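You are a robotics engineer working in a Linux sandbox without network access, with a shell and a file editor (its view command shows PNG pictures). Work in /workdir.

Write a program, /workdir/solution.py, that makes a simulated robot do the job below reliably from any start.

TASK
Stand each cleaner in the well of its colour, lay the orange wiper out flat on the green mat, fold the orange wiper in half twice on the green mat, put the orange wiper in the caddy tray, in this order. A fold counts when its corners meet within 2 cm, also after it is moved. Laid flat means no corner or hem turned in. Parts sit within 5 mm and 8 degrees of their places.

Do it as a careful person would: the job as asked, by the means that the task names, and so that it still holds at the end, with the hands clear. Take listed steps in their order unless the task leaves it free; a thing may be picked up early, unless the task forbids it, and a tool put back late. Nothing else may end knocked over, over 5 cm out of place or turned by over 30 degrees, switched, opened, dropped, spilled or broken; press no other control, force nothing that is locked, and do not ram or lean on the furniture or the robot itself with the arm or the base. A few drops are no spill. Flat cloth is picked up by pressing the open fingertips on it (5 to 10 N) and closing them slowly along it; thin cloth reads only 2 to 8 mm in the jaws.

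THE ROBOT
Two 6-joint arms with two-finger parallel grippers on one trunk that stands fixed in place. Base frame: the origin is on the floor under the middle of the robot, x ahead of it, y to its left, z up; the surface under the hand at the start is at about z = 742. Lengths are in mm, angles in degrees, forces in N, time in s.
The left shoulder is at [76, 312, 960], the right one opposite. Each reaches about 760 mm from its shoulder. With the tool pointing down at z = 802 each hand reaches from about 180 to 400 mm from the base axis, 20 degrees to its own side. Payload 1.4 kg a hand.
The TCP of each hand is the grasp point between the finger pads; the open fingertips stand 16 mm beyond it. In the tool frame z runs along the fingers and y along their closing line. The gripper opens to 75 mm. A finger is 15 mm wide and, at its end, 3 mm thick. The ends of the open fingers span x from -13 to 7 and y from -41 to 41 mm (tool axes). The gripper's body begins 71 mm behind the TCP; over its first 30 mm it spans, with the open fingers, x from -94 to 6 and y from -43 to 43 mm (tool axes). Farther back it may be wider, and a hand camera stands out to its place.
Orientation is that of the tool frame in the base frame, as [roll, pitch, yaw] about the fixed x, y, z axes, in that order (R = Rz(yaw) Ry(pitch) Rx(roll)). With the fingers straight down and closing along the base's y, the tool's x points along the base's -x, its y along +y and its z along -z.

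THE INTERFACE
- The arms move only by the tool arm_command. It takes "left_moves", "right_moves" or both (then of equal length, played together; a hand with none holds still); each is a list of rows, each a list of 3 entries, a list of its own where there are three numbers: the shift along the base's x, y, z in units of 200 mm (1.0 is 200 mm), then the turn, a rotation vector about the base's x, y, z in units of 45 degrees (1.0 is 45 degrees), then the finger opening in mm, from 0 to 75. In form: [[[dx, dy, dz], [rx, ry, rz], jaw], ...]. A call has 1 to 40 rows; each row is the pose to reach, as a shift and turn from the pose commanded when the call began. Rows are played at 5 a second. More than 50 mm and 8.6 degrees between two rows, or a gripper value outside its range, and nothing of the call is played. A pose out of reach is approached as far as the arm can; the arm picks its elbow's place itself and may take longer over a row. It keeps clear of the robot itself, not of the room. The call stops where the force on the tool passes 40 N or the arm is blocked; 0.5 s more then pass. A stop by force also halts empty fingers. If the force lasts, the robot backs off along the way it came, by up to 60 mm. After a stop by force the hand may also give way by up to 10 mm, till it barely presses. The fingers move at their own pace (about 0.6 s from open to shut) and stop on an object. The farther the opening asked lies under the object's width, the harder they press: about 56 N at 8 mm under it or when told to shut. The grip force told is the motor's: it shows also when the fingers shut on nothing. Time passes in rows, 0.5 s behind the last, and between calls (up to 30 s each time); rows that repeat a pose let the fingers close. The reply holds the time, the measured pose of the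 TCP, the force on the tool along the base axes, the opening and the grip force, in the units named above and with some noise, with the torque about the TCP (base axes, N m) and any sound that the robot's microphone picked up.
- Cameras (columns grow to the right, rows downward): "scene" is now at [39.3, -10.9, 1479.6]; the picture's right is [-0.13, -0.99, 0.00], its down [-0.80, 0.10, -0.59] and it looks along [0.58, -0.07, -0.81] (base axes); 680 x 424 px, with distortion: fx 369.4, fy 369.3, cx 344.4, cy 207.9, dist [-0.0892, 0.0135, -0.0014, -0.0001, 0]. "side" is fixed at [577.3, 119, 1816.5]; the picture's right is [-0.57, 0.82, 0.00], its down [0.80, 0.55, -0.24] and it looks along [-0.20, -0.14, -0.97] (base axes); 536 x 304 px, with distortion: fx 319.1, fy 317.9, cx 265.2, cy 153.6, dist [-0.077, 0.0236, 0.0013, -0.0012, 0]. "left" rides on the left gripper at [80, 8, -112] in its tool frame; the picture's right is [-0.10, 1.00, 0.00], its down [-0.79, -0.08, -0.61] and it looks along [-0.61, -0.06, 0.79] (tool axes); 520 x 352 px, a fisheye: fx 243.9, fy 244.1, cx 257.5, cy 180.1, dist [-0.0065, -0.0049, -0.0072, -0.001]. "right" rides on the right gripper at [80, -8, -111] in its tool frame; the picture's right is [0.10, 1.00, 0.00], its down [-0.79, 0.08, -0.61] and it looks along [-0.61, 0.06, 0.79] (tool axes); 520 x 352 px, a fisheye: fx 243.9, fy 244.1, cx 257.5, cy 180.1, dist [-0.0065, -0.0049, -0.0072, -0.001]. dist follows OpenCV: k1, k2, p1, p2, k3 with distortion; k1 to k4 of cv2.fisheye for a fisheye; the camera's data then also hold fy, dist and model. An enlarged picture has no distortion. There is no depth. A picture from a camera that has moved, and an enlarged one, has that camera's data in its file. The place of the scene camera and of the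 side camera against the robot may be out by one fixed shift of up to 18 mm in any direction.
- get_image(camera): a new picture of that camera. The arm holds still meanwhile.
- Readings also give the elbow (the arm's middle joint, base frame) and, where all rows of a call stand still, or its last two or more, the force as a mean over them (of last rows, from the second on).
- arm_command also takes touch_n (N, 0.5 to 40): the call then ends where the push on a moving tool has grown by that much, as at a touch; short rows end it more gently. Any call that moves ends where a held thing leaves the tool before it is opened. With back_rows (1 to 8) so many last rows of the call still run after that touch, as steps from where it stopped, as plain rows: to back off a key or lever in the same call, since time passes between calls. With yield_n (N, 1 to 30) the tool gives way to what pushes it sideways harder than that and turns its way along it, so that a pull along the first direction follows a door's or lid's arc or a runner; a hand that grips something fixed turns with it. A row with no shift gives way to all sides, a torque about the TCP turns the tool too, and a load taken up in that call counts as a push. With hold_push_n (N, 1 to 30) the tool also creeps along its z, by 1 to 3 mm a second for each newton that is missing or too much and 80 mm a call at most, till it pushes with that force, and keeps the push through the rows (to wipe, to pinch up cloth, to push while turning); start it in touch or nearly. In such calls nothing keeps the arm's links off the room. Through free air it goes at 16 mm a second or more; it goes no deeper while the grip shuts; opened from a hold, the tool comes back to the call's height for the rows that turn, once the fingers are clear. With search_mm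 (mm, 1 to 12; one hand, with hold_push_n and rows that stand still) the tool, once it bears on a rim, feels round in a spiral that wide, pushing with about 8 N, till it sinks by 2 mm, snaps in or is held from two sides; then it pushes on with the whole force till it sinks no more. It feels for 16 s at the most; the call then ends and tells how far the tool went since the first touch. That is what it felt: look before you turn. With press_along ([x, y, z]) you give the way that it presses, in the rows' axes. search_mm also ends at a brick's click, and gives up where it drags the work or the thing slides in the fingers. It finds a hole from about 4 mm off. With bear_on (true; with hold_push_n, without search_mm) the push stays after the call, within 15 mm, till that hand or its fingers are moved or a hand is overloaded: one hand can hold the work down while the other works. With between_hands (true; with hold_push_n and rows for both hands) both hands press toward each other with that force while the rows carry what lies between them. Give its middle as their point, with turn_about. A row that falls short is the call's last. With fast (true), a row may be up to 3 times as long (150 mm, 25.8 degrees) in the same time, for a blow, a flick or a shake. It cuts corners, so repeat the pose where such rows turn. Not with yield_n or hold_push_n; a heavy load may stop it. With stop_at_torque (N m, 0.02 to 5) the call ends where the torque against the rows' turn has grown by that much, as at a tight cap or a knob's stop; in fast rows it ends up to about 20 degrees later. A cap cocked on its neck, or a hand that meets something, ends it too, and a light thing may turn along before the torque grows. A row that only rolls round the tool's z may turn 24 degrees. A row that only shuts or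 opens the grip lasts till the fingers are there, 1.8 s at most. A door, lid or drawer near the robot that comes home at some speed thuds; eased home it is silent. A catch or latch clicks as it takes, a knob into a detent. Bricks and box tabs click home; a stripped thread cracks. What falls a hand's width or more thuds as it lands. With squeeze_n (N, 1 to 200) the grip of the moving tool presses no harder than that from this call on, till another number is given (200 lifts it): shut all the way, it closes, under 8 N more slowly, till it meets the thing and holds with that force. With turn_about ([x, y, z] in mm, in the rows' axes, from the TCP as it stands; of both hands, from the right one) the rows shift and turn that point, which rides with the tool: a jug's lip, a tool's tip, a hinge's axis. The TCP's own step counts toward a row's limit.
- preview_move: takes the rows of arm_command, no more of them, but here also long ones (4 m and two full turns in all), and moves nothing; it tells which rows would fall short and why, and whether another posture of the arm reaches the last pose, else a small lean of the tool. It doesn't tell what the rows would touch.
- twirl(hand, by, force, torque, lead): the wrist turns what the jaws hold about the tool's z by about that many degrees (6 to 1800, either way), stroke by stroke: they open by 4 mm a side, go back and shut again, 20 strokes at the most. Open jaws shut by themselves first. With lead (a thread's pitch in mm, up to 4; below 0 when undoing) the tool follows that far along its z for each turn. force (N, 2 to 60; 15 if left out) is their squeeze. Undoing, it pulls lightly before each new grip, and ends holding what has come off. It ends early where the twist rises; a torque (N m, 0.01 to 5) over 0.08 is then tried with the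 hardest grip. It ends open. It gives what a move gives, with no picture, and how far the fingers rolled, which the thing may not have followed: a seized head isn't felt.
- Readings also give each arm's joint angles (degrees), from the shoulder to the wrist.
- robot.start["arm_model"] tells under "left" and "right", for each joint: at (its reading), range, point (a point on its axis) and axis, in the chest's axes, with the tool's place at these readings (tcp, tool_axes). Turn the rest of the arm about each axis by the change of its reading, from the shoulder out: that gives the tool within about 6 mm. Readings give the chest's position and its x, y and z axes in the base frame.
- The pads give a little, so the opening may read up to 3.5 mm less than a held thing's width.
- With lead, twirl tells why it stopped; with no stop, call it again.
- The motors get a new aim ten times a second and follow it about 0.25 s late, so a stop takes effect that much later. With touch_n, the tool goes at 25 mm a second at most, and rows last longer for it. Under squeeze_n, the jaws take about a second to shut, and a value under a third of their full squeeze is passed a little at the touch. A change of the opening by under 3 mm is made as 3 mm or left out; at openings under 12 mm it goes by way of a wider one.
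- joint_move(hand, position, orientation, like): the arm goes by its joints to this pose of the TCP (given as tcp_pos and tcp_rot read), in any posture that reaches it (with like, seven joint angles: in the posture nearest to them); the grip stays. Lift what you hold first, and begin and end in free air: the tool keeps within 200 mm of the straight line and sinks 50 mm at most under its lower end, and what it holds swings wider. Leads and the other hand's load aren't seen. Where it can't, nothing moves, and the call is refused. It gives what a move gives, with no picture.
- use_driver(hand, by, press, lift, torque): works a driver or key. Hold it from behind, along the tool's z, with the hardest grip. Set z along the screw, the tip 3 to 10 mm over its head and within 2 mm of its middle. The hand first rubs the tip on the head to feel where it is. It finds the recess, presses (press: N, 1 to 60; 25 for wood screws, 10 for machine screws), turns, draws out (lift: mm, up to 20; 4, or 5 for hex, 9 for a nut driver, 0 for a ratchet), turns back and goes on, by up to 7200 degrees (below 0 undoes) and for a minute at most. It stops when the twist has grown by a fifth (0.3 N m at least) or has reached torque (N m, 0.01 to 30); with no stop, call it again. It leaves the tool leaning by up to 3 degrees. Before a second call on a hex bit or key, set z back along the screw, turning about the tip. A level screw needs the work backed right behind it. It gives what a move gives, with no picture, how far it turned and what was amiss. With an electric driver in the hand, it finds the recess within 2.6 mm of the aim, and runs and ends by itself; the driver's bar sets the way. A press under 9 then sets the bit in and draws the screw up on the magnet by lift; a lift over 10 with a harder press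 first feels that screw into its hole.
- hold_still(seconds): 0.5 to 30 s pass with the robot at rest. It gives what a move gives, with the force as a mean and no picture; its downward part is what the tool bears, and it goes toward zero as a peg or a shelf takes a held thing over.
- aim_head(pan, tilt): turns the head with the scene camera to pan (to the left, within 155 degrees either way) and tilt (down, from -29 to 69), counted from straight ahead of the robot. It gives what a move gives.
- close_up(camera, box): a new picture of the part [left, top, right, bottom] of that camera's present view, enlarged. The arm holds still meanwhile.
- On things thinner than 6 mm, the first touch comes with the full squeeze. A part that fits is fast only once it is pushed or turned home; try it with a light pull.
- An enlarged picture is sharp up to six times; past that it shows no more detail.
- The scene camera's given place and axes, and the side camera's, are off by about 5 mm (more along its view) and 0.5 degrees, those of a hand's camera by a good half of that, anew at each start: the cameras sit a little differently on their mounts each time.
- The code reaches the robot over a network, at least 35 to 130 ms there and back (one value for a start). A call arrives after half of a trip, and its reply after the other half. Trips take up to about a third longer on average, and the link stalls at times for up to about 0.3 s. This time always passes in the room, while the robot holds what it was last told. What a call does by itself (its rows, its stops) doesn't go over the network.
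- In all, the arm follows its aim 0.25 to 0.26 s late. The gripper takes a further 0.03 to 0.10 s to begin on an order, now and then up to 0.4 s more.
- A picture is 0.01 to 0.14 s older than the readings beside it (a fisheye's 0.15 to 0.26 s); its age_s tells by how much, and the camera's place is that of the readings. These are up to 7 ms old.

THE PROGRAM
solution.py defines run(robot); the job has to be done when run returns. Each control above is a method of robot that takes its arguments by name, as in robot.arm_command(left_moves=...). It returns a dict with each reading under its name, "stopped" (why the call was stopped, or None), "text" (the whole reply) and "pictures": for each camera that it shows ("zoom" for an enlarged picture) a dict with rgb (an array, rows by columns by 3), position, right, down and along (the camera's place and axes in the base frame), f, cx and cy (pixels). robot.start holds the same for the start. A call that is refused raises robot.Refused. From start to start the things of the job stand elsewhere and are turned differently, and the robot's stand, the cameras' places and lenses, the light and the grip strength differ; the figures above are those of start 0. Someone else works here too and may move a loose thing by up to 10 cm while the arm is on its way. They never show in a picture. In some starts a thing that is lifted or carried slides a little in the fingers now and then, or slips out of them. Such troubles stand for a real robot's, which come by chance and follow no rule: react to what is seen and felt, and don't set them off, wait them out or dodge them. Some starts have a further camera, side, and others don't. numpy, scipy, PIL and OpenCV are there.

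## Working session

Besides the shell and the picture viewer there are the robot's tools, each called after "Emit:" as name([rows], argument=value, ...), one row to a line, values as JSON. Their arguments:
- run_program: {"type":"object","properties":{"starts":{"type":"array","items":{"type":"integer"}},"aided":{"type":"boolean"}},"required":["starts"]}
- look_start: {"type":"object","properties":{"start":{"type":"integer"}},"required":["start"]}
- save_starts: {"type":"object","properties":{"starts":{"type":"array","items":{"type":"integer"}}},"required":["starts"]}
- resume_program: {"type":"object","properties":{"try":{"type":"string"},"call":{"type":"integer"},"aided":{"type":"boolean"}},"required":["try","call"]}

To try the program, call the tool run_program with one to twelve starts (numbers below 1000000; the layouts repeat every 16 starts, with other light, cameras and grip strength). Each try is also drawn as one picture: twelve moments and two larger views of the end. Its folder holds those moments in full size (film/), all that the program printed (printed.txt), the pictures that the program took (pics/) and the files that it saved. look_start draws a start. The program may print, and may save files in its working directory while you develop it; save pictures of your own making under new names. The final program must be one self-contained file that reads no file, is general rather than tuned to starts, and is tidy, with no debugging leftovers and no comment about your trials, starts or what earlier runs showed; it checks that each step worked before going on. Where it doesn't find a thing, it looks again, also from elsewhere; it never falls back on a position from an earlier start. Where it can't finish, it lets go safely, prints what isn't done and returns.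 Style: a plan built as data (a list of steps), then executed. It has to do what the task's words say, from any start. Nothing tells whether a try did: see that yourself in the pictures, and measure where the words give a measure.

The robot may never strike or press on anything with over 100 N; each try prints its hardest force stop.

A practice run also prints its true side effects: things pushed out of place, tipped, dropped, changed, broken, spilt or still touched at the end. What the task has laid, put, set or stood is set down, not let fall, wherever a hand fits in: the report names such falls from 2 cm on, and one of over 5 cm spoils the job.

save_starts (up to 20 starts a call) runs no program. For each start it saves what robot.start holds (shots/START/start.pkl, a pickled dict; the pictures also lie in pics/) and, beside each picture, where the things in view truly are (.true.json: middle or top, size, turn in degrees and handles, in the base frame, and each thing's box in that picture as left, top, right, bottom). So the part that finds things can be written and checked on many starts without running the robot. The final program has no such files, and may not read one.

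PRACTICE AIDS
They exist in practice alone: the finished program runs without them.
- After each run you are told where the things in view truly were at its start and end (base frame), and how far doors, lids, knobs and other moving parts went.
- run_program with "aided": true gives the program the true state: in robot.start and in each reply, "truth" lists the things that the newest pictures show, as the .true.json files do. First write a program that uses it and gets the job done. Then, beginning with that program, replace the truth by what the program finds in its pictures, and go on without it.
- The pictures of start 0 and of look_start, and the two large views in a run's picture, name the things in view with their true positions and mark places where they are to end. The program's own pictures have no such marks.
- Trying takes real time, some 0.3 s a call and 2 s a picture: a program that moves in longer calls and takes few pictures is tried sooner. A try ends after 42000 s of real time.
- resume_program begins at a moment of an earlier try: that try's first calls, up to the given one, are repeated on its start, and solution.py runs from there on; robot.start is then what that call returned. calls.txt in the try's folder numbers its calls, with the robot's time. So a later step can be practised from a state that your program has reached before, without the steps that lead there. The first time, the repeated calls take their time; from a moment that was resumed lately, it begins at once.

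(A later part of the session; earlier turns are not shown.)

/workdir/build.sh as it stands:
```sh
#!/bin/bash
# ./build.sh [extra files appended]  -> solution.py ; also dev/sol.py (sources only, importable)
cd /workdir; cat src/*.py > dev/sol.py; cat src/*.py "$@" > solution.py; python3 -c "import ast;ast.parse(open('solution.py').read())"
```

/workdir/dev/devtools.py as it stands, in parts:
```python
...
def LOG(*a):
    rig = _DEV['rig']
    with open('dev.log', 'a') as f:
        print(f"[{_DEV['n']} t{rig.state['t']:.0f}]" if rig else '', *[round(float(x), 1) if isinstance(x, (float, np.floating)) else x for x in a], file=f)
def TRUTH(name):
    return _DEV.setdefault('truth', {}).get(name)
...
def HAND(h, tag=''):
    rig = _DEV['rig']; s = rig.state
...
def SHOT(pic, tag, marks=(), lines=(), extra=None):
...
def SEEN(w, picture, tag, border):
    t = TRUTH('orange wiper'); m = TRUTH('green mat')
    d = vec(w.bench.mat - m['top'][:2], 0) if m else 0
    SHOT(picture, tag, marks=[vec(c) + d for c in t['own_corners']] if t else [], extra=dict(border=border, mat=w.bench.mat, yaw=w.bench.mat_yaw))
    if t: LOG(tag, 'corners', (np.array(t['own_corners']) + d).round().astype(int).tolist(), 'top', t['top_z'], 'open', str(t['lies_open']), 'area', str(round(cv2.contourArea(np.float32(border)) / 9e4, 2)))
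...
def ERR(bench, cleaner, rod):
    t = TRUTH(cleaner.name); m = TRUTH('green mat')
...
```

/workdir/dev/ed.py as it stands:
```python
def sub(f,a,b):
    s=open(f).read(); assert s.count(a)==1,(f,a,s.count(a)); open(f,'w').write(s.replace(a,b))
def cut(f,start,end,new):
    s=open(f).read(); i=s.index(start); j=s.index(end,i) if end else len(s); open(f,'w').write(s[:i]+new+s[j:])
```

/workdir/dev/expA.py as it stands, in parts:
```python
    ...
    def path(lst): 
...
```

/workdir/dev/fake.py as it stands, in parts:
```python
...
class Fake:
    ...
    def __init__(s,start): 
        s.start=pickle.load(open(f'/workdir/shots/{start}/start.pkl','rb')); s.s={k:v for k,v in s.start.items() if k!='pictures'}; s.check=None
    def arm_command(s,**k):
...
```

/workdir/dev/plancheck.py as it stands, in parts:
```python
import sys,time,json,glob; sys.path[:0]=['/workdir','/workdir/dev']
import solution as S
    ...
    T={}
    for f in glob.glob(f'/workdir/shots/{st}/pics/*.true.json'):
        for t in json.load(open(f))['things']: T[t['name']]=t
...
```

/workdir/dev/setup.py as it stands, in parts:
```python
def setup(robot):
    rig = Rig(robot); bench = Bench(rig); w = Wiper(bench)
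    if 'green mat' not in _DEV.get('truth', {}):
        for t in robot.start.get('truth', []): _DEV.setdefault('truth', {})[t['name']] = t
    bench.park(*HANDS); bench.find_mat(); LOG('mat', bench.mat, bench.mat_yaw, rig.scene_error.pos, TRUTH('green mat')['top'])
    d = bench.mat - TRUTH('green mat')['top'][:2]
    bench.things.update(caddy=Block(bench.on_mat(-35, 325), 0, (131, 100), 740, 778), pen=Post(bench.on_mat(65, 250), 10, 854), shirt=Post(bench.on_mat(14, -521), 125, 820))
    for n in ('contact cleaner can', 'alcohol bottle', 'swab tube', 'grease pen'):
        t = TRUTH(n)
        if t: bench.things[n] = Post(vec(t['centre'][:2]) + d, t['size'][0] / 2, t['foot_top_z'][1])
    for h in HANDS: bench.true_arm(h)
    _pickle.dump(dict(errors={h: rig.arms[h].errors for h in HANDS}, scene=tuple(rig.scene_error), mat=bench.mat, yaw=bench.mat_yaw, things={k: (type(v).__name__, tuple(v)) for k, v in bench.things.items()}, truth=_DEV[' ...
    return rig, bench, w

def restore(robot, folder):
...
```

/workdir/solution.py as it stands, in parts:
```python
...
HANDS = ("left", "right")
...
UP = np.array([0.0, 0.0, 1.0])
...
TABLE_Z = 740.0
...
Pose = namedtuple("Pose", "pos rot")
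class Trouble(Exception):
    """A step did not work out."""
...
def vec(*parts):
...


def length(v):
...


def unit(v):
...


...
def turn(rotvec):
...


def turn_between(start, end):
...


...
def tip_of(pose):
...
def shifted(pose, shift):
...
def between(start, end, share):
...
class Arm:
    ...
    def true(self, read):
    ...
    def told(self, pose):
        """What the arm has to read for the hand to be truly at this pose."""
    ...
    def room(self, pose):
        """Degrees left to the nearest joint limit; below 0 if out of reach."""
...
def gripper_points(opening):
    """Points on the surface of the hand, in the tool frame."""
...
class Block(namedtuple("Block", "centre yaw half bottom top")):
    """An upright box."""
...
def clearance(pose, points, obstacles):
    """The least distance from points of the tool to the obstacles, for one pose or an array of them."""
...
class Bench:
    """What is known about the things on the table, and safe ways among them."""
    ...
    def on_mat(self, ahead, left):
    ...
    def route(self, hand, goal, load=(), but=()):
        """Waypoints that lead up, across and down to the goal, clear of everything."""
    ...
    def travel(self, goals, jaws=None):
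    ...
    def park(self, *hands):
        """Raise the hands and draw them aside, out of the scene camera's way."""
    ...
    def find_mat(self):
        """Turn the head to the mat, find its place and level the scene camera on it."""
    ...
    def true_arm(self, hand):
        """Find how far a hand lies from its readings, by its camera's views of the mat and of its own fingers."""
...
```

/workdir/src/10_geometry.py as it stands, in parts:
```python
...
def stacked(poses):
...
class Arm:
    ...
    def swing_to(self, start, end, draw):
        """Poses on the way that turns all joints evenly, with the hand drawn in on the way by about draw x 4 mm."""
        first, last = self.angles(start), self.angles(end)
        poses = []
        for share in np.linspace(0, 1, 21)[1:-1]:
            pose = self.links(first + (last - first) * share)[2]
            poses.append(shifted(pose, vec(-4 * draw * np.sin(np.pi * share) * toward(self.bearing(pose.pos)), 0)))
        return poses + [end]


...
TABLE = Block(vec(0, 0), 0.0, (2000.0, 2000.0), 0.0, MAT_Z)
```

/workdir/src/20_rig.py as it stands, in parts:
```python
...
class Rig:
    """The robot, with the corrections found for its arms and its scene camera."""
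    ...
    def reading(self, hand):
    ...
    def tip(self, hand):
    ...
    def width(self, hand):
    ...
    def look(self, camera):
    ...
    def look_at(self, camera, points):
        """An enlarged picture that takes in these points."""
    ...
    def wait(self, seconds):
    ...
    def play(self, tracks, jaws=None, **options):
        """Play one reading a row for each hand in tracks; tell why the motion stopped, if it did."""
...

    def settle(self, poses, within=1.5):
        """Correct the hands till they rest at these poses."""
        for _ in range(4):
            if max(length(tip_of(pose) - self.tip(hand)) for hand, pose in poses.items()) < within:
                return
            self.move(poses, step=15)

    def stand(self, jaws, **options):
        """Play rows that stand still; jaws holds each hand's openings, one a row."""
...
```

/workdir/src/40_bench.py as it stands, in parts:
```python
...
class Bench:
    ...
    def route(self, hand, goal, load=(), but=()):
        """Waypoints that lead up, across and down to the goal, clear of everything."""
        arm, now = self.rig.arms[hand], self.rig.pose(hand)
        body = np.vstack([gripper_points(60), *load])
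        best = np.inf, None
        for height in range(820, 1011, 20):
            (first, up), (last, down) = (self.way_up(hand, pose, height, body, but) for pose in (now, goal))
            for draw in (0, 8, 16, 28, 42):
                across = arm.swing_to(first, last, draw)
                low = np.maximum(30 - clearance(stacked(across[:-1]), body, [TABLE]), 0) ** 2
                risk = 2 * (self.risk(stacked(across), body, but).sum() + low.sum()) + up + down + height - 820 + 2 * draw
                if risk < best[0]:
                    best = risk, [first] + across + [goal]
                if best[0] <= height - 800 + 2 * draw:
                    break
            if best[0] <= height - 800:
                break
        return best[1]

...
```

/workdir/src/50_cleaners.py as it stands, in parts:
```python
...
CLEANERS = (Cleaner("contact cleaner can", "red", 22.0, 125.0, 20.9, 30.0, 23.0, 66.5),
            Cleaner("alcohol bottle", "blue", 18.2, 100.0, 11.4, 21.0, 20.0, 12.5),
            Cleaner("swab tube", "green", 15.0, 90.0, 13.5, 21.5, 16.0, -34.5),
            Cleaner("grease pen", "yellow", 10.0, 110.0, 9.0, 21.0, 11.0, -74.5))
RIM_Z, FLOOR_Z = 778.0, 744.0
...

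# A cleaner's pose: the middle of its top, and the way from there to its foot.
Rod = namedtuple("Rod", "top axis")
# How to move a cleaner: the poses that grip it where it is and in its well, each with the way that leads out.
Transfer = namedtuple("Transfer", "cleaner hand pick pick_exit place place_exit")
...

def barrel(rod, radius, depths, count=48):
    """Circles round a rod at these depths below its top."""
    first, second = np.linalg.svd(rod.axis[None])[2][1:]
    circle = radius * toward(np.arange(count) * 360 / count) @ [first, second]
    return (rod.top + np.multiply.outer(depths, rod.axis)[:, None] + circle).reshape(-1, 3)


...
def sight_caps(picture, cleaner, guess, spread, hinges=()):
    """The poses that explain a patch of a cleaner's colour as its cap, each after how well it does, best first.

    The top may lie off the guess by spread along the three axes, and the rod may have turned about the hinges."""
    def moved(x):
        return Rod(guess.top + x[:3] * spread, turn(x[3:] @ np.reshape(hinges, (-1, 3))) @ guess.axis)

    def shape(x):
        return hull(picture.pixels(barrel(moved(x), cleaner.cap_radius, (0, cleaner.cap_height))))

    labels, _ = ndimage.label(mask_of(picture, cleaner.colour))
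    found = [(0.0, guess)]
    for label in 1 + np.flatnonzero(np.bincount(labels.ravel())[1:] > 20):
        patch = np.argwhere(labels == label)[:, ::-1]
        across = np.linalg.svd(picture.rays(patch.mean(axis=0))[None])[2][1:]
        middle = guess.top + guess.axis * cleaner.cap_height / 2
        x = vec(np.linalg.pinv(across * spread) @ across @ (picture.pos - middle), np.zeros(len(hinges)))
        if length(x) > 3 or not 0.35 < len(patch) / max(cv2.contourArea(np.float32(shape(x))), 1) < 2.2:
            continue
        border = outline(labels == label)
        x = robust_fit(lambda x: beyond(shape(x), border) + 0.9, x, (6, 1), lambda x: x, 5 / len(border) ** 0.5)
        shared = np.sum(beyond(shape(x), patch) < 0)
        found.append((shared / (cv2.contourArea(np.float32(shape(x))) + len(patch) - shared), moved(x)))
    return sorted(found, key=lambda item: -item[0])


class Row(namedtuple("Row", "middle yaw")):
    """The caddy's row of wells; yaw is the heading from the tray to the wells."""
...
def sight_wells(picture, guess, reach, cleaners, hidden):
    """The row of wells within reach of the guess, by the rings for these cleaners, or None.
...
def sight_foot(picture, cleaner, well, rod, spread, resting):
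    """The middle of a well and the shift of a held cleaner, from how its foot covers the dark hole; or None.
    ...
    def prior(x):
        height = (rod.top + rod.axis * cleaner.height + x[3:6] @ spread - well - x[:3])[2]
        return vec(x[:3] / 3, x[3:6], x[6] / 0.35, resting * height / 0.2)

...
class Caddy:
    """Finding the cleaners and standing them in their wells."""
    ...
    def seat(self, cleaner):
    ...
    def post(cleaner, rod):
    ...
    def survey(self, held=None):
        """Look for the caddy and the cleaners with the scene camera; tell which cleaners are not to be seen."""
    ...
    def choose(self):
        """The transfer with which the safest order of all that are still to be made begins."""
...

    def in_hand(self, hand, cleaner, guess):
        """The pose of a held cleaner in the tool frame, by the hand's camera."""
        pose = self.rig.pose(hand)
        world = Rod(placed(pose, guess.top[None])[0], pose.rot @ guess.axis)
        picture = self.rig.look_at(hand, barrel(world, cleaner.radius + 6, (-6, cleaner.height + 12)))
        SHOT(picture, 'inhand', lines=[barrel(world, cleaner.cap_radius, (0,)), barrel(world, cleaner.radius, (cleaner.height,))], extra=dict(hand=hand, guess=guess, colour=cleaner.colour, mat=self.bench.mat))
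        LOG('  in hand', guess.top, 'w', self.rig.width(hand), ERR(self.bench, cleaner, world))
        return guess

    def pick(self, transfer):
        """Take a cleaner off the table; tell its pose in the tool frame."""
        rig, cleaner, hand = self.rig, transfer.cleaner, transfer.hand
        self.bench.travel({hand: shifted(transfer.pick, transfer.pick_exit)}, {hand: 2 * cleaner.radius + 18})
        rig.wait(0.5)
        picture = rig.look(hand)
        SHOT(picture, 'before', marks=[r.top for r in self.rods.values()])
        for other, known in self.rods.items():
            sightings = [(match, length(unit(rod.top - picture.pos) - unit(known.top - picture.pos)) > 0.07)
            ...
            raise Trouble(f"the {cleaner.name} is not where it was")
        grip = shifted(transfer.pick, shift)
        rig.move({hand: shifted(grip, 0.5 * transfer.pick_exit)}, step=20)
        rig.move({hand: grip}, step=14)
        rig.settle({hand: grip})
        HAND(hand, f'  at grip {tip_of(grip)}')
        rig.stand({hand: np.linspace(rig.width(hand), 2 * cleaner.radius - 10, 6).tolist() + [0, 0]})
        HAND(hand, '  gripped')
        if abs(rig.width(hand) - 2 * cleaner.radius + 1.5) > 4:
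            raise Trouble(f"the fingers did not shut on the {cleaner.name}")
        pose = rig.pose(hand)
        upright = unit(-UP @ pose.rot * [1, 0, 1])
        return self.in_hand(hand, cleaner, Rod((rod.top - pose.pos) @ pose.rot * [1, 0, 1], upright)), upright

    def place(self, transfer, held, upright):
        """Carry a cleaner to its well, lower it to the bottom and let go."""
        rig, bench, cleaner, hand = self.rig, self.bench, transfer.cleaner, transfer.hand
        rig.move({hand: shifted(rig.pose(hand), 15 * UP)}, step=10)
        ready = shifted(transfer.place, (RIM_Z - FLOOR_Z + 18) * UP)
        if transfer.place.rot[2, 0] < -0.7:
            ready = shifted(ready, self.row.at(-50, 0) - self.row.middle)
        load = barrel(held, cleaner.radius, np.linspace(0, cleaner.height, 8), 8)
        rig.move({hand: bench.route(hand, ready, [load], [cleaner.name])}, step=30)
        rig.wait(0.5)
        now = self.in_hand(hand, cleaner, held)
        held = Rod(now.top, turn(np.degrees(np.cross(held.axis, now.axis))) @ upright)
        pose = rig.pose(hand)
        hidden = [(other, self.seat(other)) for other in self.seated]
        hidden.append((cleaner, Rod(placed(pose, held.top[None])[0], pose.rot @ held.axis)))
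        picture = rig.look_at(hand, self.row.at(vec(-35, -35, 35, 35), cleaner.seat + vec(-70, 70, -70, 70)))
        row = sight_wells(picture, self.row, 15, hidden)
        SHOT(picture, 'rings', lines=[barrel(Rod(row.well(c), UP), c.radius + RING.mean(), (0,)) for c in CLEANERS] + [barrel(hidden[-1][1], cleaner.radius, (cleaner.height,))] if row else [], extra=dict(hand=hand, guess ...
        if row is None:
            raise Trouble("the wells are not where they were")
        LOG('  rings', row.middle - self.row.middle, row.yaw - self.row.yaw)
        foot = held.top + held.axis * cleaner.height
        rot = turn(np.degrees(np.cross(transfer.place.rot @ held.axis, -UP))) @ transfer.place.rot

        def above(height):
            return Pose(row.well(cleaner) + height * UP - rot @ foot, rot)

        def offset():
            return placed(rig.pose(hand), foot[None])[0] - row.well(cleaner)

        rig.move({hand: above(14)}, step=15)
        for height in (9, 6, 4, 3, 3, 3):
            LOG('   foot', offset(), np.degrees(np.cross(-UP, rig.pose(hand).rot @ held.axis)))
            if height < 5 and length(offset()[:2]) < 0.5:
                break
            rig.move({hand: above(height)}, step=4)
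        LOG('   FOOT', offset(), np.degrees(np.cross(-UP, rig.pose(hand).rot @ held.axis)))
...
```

```bash
cd /workdir && python - <<'E'
import sys; sys.path.insert(0,'dev')
from ed import *
f='src/50_cleaners.py'
cut(f,'    def in_hand','    def pick','')
cut(f,'''        pose = rig.pose(hand)
        upright =''',None,'''        pose = rig.pose(hand)
        return Rod((rod.top - pose.pos) @ pose.rot * [1, 0, 1], unit(rod.axis @ pose.rot * [1, 0, 1]))

    def carry(self, transfer, held, goal):
        cleaner, hand = transfer.cleaner, transfer.hand
        load = barrel(held, cleaner.radius, np.linspace(0, cleaner.height, 8), 8)
        self.rig.move({hand: shifted(self.rig.pose(hand), 12 * UP)}, step=10)
        self.rig.move({hand: self.bench.route(hand, goal, [load], [cleaner.name])}, step=30)

    def lower(self, hand, force, rows):
        """Let the hand sink till it bears on something, for some rows at most; tell how far it sank."""
        height = self.rig.tip(hand)[2]
        self.rig.stand({hand: [0] * rows}, hold_push_n=force, press_along=[0, 0, -1])
        LOG('   lower', height - self.rig.tip(hand)[2], self.rig.state[hand + '_ft_force'])
        return height - self.rig.tip(hand)[2]

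    def release(self, transfer, way_out):
        self.rig.stand({transfer.hand: [2 * transfer.cleaner.radius + 8] * 2})
        self.rig.move({transfer.hand: shifted(self.rig.pose(transfer.hand), way_out)}, step=20)

    def insert(self, transfer, held):
        """Bring a held cleaner's foot over its well, watching it, and lower it to the bottom."""
        rig, cleaner, hand = self.rig, transfer.cleaner, transfer.hand
        self.carry(transfer, held, shifted(transfer.place, (RIM_Z - FLOOR_Z + 18) * UP))
        rig.wait(0.5)
        picture = rig.look_at(hand, barrel(Rod(self.row.well(cleaner), UP), cleaner.hole + 22, (0,)))
        row = sight_wells(picture, self.row, 18, [cleaner], [(cleaner, held.placed(rig.pose(hand)))])
        SHOT(picture, 'rings', lines=[barrel(Rod(row.well(cleaner), UP), cleaner.hole, (0,))] if row else [])
        if row is None:
            raise Trouble(f"the well of the {cleaner.name} is not where it was")
        LOG('  rings', row.middle - self.row.middle, ERR(self.bench, cleaner, held.placed(rig.pose(hand))))
        rot = turn(np.degrees(np.cross(transfer.place.rot @ held.axis, -UP))) @ transfer.place.rot
        spread = np.array([2 * np.cross([0, 1, 0], held.axis), [0, 1, 0], 4 * held.axis])
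        well, foot = row.well(cleaner), held.at(cleaner.height)

        def watch(resting):
            pose = rig.pose(hand)
            picture = rig.look_at(hand, barrel(Rod(well, UP), cleaner.hole + 8, (0, 10)))
            seen = sight_foot(picture, cleaner, well, held.placed(pose), spread @ pose.rot.T, resting)
            if seen: LOG('   foot', placed(pose, (held.at(cleaner.height) + seen[1] @ pose.rot)[None])[0] - seen[0], 'resting' if resting else '')
            else: LOG('   foot unseen')
            return (seen[0], held.at(cleaner.height) + seen[1] @ pose.rot) if seen else (well, foot)

        for attempt in range(8):
            for height in (11, 7.5, 4.5, 2.5):
                rig.nudge(hand, Pose(well + height * UP - rot @ foot, rot))
                if height > 3:
                    well, foot = watch(resting=False)
            LOG('   FOOT', placed(rig.pose(hand), foot[None])[0] - well)
            if self.lower(hand, 3, 6) > 12:
                break
            well, foot = watch(resting=True)
            held, spread = Rod(foot - cleaner.height * held.axis, held.axis), 0.8 * unit(spread)
            if abs(rig.width(hand) - 2 * cleaner.radius) > 5:
                raise Trouble(f"the {cleaner.name} has slipped in the fingers")
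        else:
            raise Trouble(f"the {cleaner.name} does not go into its well")
        for force in (5, 7, 10):
            if self.lower(hand, force, 8) < 8 and placed(rig.pose(hand), foot[None])[0, 2] < well[2] + FLOOR_Z - RIM_Z + 7:
                break
        LOG('   END', placed(rig.pose(hand), foot[None])[0] - well, 'attempts', attempt + 1)
        self.release(transfer, transfer.place_exit)
        self.bench.things[cleaner.name] = self.post(cleaner, self.seat(cleaner))
        self.seated.add(cleaner)

    def put_back(self, transfer, held):
        self.carry(transfer, held, shifted(transfer.pick, 12 * UP))
        self.lower(transfer.hand, 3, 8)
        self.release(transfer, transfer.pick_exit)

    def move(self, transfer):
        """Make one transfer; a cleaner that cannot be brought into its well is stood where it was."""
        held = self.pick(transfer)
        try:
            self.insert(transfer, held)
        except Trouble:
            if self.rig.jaw[transfer.hand] == 0 and self.rig.width(transfer.hand) > 10:
                self.put_back(transfer, held)
            raise
''')
sub(f,'''# A cleaner's pose: the middle of its top, and the way from there to its foot.
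Rod = namedtuple("Rod", "top axis")
''','')
sub(f,'''def barrel(''','''class Rod(namedtuple("Rod", "top axis")):
    """A cleaner's pose: the middle of its top, and the way from there to its foot."""

    def at(self, depth):
        return self.top + np.multiply.outer(depth, self.axis)

    def placed(self, pose):
        return Rod(pose.pos + pose.rot @ self.top, pose.rot @ self.axis)


def barrel(''')
sub(f,'''(rod.top + np.multiply.outer(depths, rod.axis)[:, None] + circle)''','(rod.at(depths)[:, None] + circle)')
sub(f,'(rod.top + rod.axis * cleaner.height + x[3:6]','(rod.at(cleaner.height) + x[3:6]')
sub(f,'guess.top + guess.axis * cleaner.cap_height / 2','guess.at(cleaner.cap_height / 2)')
sub(f,'+ 1.5) > 4:','+ 1.2) > 3:')
f='src/20_rig.py'
sub(f,'''    def settle(''','''    def nudge(self, hand, pose):
        """Make a short move and let the hand come to rest."""
        start, goal = self.reading(hand), self.arms[hand].told(pose)
        count = 1 + int(max(length(goal.pos - start.pos) / 8, length(turn_between(start.rot, goal.rot)) / 4))
        stopped = self.play({hand: [between(start, goal, (k + 1) / count) for k in range(count)] + [goal]})
        if stopped:
            raise Trouble(f"a move ended early: {stopped}")

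    def settle(''')
E
cat > dev/expI.py <<'E'

def run2(robot):
    rig = Rig(robot); bench = Bench(rig); caddy = Caddy(bench)
    bench.park(*HANDS); bench.find_mat(); LOG('mat', bench.mat, bench.mat_yaw, rig.scene_error.pos, TRUTH('green mat')['top'])
    LOG('unseen', caddy.survey(), 'row', caddy.row.middle - vec(bench.mat, 0), caddy.row.yaw)
    for h in HANDS: bench.true_arm(h)
    for attempt in range(7):
        unseen = caddy.survey()
        LOG('unseen', [c.colour for c in unseen], 'seated', [c.colour for c in caddy.seated])
        for c in unseen: caddy.rods.pop(c, None); caddy.seated.discard(c)
        if len(caddy.seated) + len(unseen) == 4: break
        t = caddy.choose()
        try:
            caddy.move(t)
        except Trouble as e:
            LOG('TROUBLE', e); HAND(t.hand); SHOT(rig.look('scene'), 'trouble'); SHOT(rig.look(t.hand), 'trouble')
        bench.park(t.hand)
    save(rig, bench)
E
python - <<'E'
import sys; sys.path.insert(0,'/workdir/dev')
from ed import *
f='/workdir/dev/setup.py'
sub(f,'''    _pickle.dump(dict(errors''','''    save(rig, bench)
    return rig, bench, w

def save(rig, bench):
    _pickle.dump(dict(errors''')
sub(f,''' 'wb'))
    return rig, bench, w''',''' 'wb'))''')
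E
./build.sh dev/devtools.py dev/setup.py dev/expI.py
cat > /tmp/dry/c.py <<'E'
import sys,time,json,glob,os; sys.path[:0]=['/workdir','/workdir/dev']
import solution as S
from solution import *
from fake import Fake
S.LOG=lambda *a:0; S.SHOT=lambda *a,**k:0; S.HAND=lambda *a:0
for st in map(int,sys.argv[1:]):
    T={}
    for f in glob.glob(f'/workdir/shots/{st}/pics/*.true.json'):
        for t in json.load(open(f))['things']: T[t['name']]=t
    r=Fake(st); rig=Rig(r); bench=Bench(rig); bench.mat=vec(T['green mat']['top'][:2]); c=Caddy(bench)
    c.row=row=Row(vec(bench.on_mat(65,327),RIM_Z),0.)
    for name, (ahead, left, half, top) in c.PARTS.items(): bench.things[name] = Block(c.row.at(ahead, left)[:2], row.yaw, half, TABLE_Z, top)
    for name, (ahead, left, half, top) in bench.NEIGHBOURS.items(): bench.things[name] = Block(bench.on_mat(ahead, left), 0., half, TABLE_Z, top)
    for k in CLEANERS: c.rods[k]=Rod(vec(T[k.name]['centre'][:2],740+k.height),-UP); bench.things[k.name]=c.post(k,c.rods[k])
    rec=[]; state=dict(but=(),load=np.zeros((0,3)))
    def check(h,p,R,j):
        P=rig.arms[h].true(Pose(p,R)); body=np.vstack([gripper_points(j),state['load']])
        g={n:clearance(P,body,[o]) for n,o in bench.things.items() if n not in state['but']}; n=min(g,key=g.get); rec.append((g[n],n,rig.arms[h].room(P),tip_of(P)[2]))
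    r.check=check
    def rep(tag):
        m=min(rec); s=f'{tag} gap {m[0]:.0f} {m[1][:8]} room {min(x[2] for x in rec):.0f} top {max(x[3] for x in rec):.0f} n{len(rec)}'; rec.clear(); return s
    bench.park(*HANDS); rec.clear(); t0=time.time()
    while len(c.seated)<4:
        t=c.choose(); k=t.cleaner; h=t.hand; out=[f'{st} {k.colour:6}']
        bench.travel({h:shifted(t.pick,t.pick_exit)},{h:2*k.radius+18}); out.append(rep('go'))
        state['but']=(k.name,); rig.move({h:t.pick},jaws={h:2*k.radius}); rec.clear(); P=rig.pose(h); held=Rod((c.rods[k].top-P.pos)@P.rot,-UP@P.rot)
        state['load']=barrel(held,k.radius,np.linspace(0,k.height,8),8); c.carry(t,held,shifted(t.place,52*UP)); out.append(rep('carry'))
        state['load']=np.zeros((0,3)); rig.move({h:t.place}); c.release(t,t.place_exit); rec.clear(); c.seated.add(k); bench.things[k.name]=c.post(k,c.seat(k)); state['but']=()
        bench.park(h); out.append(rep('park')); print(' | '.join(out))
    print('cpu',time.time()-t0)
E
cd /tmp/dry && (python c.py 0 1 2 3 > a.txt & python c.py 10 14 15 12 > b.txt; wait; cat a.txt b.txt)
```

```text
0 yellow | go gap 34 grease p room 17 top 941 n10 | carry gap 18 swab tub room 17 top 1000 n18 | park gap 33 grease p room 15 top 946 n11
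0 green  | go gap 29 swab tub room 17 top 942 n12 | carry gap 15 grease p room 25 top 902 n20 | park gap 36 swab tub room 15 top 946 n14
0 blue   | go gap 34 contact  room 17 top 943 n14 | carry gap 14 swab tub room 15 top 900 n20 | park gap 48 alcohol  room 15 top 946 n13
0 red    | go gap 28 test cha room 17 top 943 n11 | carry gap 16 alcohol  room 5 top 929 n19 | park gap 37 contact  room 15 top 946 n12
cpu 13.142549753189087
1 green  | go gap 35 swab tub room 17 top 942 n13 | carry gap 18 wells room 21 top 902 n18 | park gap 33 swab tub room 15 top 946 n15
1 yellow | go gap 27 grease p room 13 top 944 n11 | carry gap 15 swab tub room 8 top 908 n26 | park gap 29 grease p room 13 top 946 n18
1 blue   | go gap 23 test cha room 18 top 942 n14 | carry gap 14 swab tub room 14 top 907 n19 | park gap 41 alcohol  room 15 top 946 n13
1 red    | go gap 46 contacto room 19 top 941 n15 | carry gap 16 alcohol  room 16 top 905 n19 | park gap 55 contact  room 15 top 946 n13
cpu 13.469658851623535
2 blue   | go gap 36 alcohol  room 17 top 942 n12 | carry gap 18 wells room 13 top 920 n21 | park gap 34 alcohol  room 15 top 946 n16
2 green  | go gap 40 swab tub room 17 top 941 n15 | carry gap 14 alcohol  room 15 top 900 n17 | park gap 47 swab tub room 15 top 946 n15
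2 yellow | go gap 30 alcohol  room 17 top 943 n17 | carry gap 15 swab tub room 7 top 918 n21 | park gap 55 grease p room 15 top 946 n15
2 red    | go gap 32 contacto room 17 top 943 n13 | carry gap 16 alcohol  room 14 top 906 n15 | park gap 42 contact  room 15 top 946 n12
cpu 10.58984637260437
3 yellow | go gap 31 grease p room 16 top 944 n14 | carry gap 18 wells room 19 top 920 n17 | park gap 31 grease p room 15 top 946 n12
3 green  | go gap 27 swab tub room 12 top 944 n11 | carry gap 16 grease p room 7 top 888 n13 | park gap 29 swab tub room 15 top 946 n12
3 blue   | go gap 32 alcohol  room 18 top 943 n13 | carry gap 14 swab tub room 9 top 914 n19 | park gap 37 alcohol  room 15 top 946 n13
3 red    | go gap 28 contact  room 16 top 945 n13 | carry gap 14 alcohol  room 12 top 955 n20 | park gap 31 contact  room 15 top 946 n14
cpu 13.583535194396973
10 yellow | go gap 28 grease p room 16 top 942 n11 | carry gap 18 wells room 23 top 900 n13 | park gap 28 grease p room 15 top 946 n13
10 green  | go gap 29 swab tub room 17 top 941 n12 | carry gap 15 grease p room 34 top 883 n18 | park gap 35 swab tub room 15 top 946 n14
10 blue   | go gap 24 test cha room 5 top 1000 n18 | carry gap 14 swab tub room 8 top 880 n20 | park gap 53 contacto room 15 top 946 n14
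10 red    | go gap 29 alcohol  room 20 top 938 n15 | carry gap 16 alcohol  room 8 top 900 n23 | park gap 26 contact  room 11 top 946 n14
cpu 13.67774224281311
14 yellow | go gap 28 grease p room 16 top 943 n8 | carry gap 18 wells room 15 top 901 n14 | park gap 30 grease p room 15 top 946 n10
14 green  | go gap 29 swab tub room 17 top 941 n11 | carry gap 15 grease p room 23 top 901 n22 | park gap 35 swab tub room 15 top 946 n14
14 blue   | go gap 33 test box room 20 top 937 n12 | carry gap 14 swab tub room 9 top 918 n23 | park gap 56 alcohol  room 15 top 946 n15
14 red    | go gap 45 test cha room 18 top 941 n13 | carry gap 16 alcohol  room 12 top 898 n18 | park gap 55 contact  room 15 top 946 n13
cpu 11.388147354125977
15 yellow | go gap 29 grease p room 16 top 943 n10 | carry gap 18 wells room 19 top 921 n14 | park gap 30 grease p room 15 top 946 n12
15 green  | go gap 28 grease p room 17 top 942 n12 | carry gap 15 grease p room 17 top 883 n18 | park gap 36 swab tub room 15 top 946 n14
15 blue   | go gap 32 alcohol  room 17 top 942 n11 | carry gap 14 swab tub room 24 top 901 n20 | park gap 38 alcohol  room 15 top 946 n13
15 red    | go gap 25 grease p room 18 top 941 n16 | carry gap 16 alcohol  room 12 top 919 n26 | park gap 60 contact  room 14 top 946 n14
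cpu 11.424304723739624
12 yellow | go gap 31 grease p room 18 top 942 n10 | carry gap 18 wells room 11 top 973 n18 | park gap 29 grease p room 15 top 946 n9
12 green  | go gap 35 grease p room 18 top 941 n15 | carry gap 14 grease p room 9 top 975 n26 | park gap 54 swab tub room 15 top 946 n14
12 blue   | go gap 32 test cha room 17 top 941 n13 | carry gap 14 swab tub room 7 top 880 n21 | park gap 45 alcohol  room 15 top 946 n14
12 red    | go gap 27 contact  room 14 top 944 n9 | carry gap 14 alcohol  room 5 top 895 n18 | park gap 28 contact  room 15 top 946 n8
cpu 12.627753734588623
```

```bash
cd /workdir && python - <<'E'
import sys; sys.path.insert(0,'dev')
from ed import *
f='src/40_bench.py'
cut(f,'            for draw in (0, 8','            if best[0] <= height - 800:\n','''            for draw in (0, 35, 70, 115, 170):
                across = arm.swing_to(first, last, draw)
                way = stacked(across[:-1])
                lacks = np.maximum([30 - clearance(way, body, [TABLE]), 5 * (3 - arm.room(way))], 0) ** 2
                risk = 2 * (self.risk(way, body, but).sum() + lacks.sum()) + up + down + height - 820 + draw / 2
                if risk < best[0]:
                    best = risk, [first] + across + [goal]
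                if best[0] <= height - 800 + draw / 2:
                    break
''')
f='src/10_geometry.py'
sub(f,'by about draw x 4 mm','by draw'); sub(f,'-4 * draw','-draw')
E
./build.sh dev/devtools.py dev/setup.py dev/expI.py; cd /tmp/dry && python c.py 10
```

```text
10 yellow | go gap 28 grease p room 16 top 942 n11 | carry gap 18 wells room 23 top 900 n13 | park gap 28 grease p room 15 top 946 n13
10 green  | go gap 29 swab tub room 17 top 941 n12 | carry gap 15 grease p room 34 top 883 n18 | park gap 35 swab tub room 15 top 946 n14
10 blue   | go gap 25 test cha room 5 top 999 n18 | carry gap 14 swab tub room 8 top 880 n20 | park gap 53 contacto room 15 top 946 n14
10 red    | go gap 29 alcohol  room 20 top 938 n15 | carry gap 16 alcohol  room 8 top 899 n22 | park gap 26 contact  room 11 top 946 n14
cpu 12.32313346862793
```

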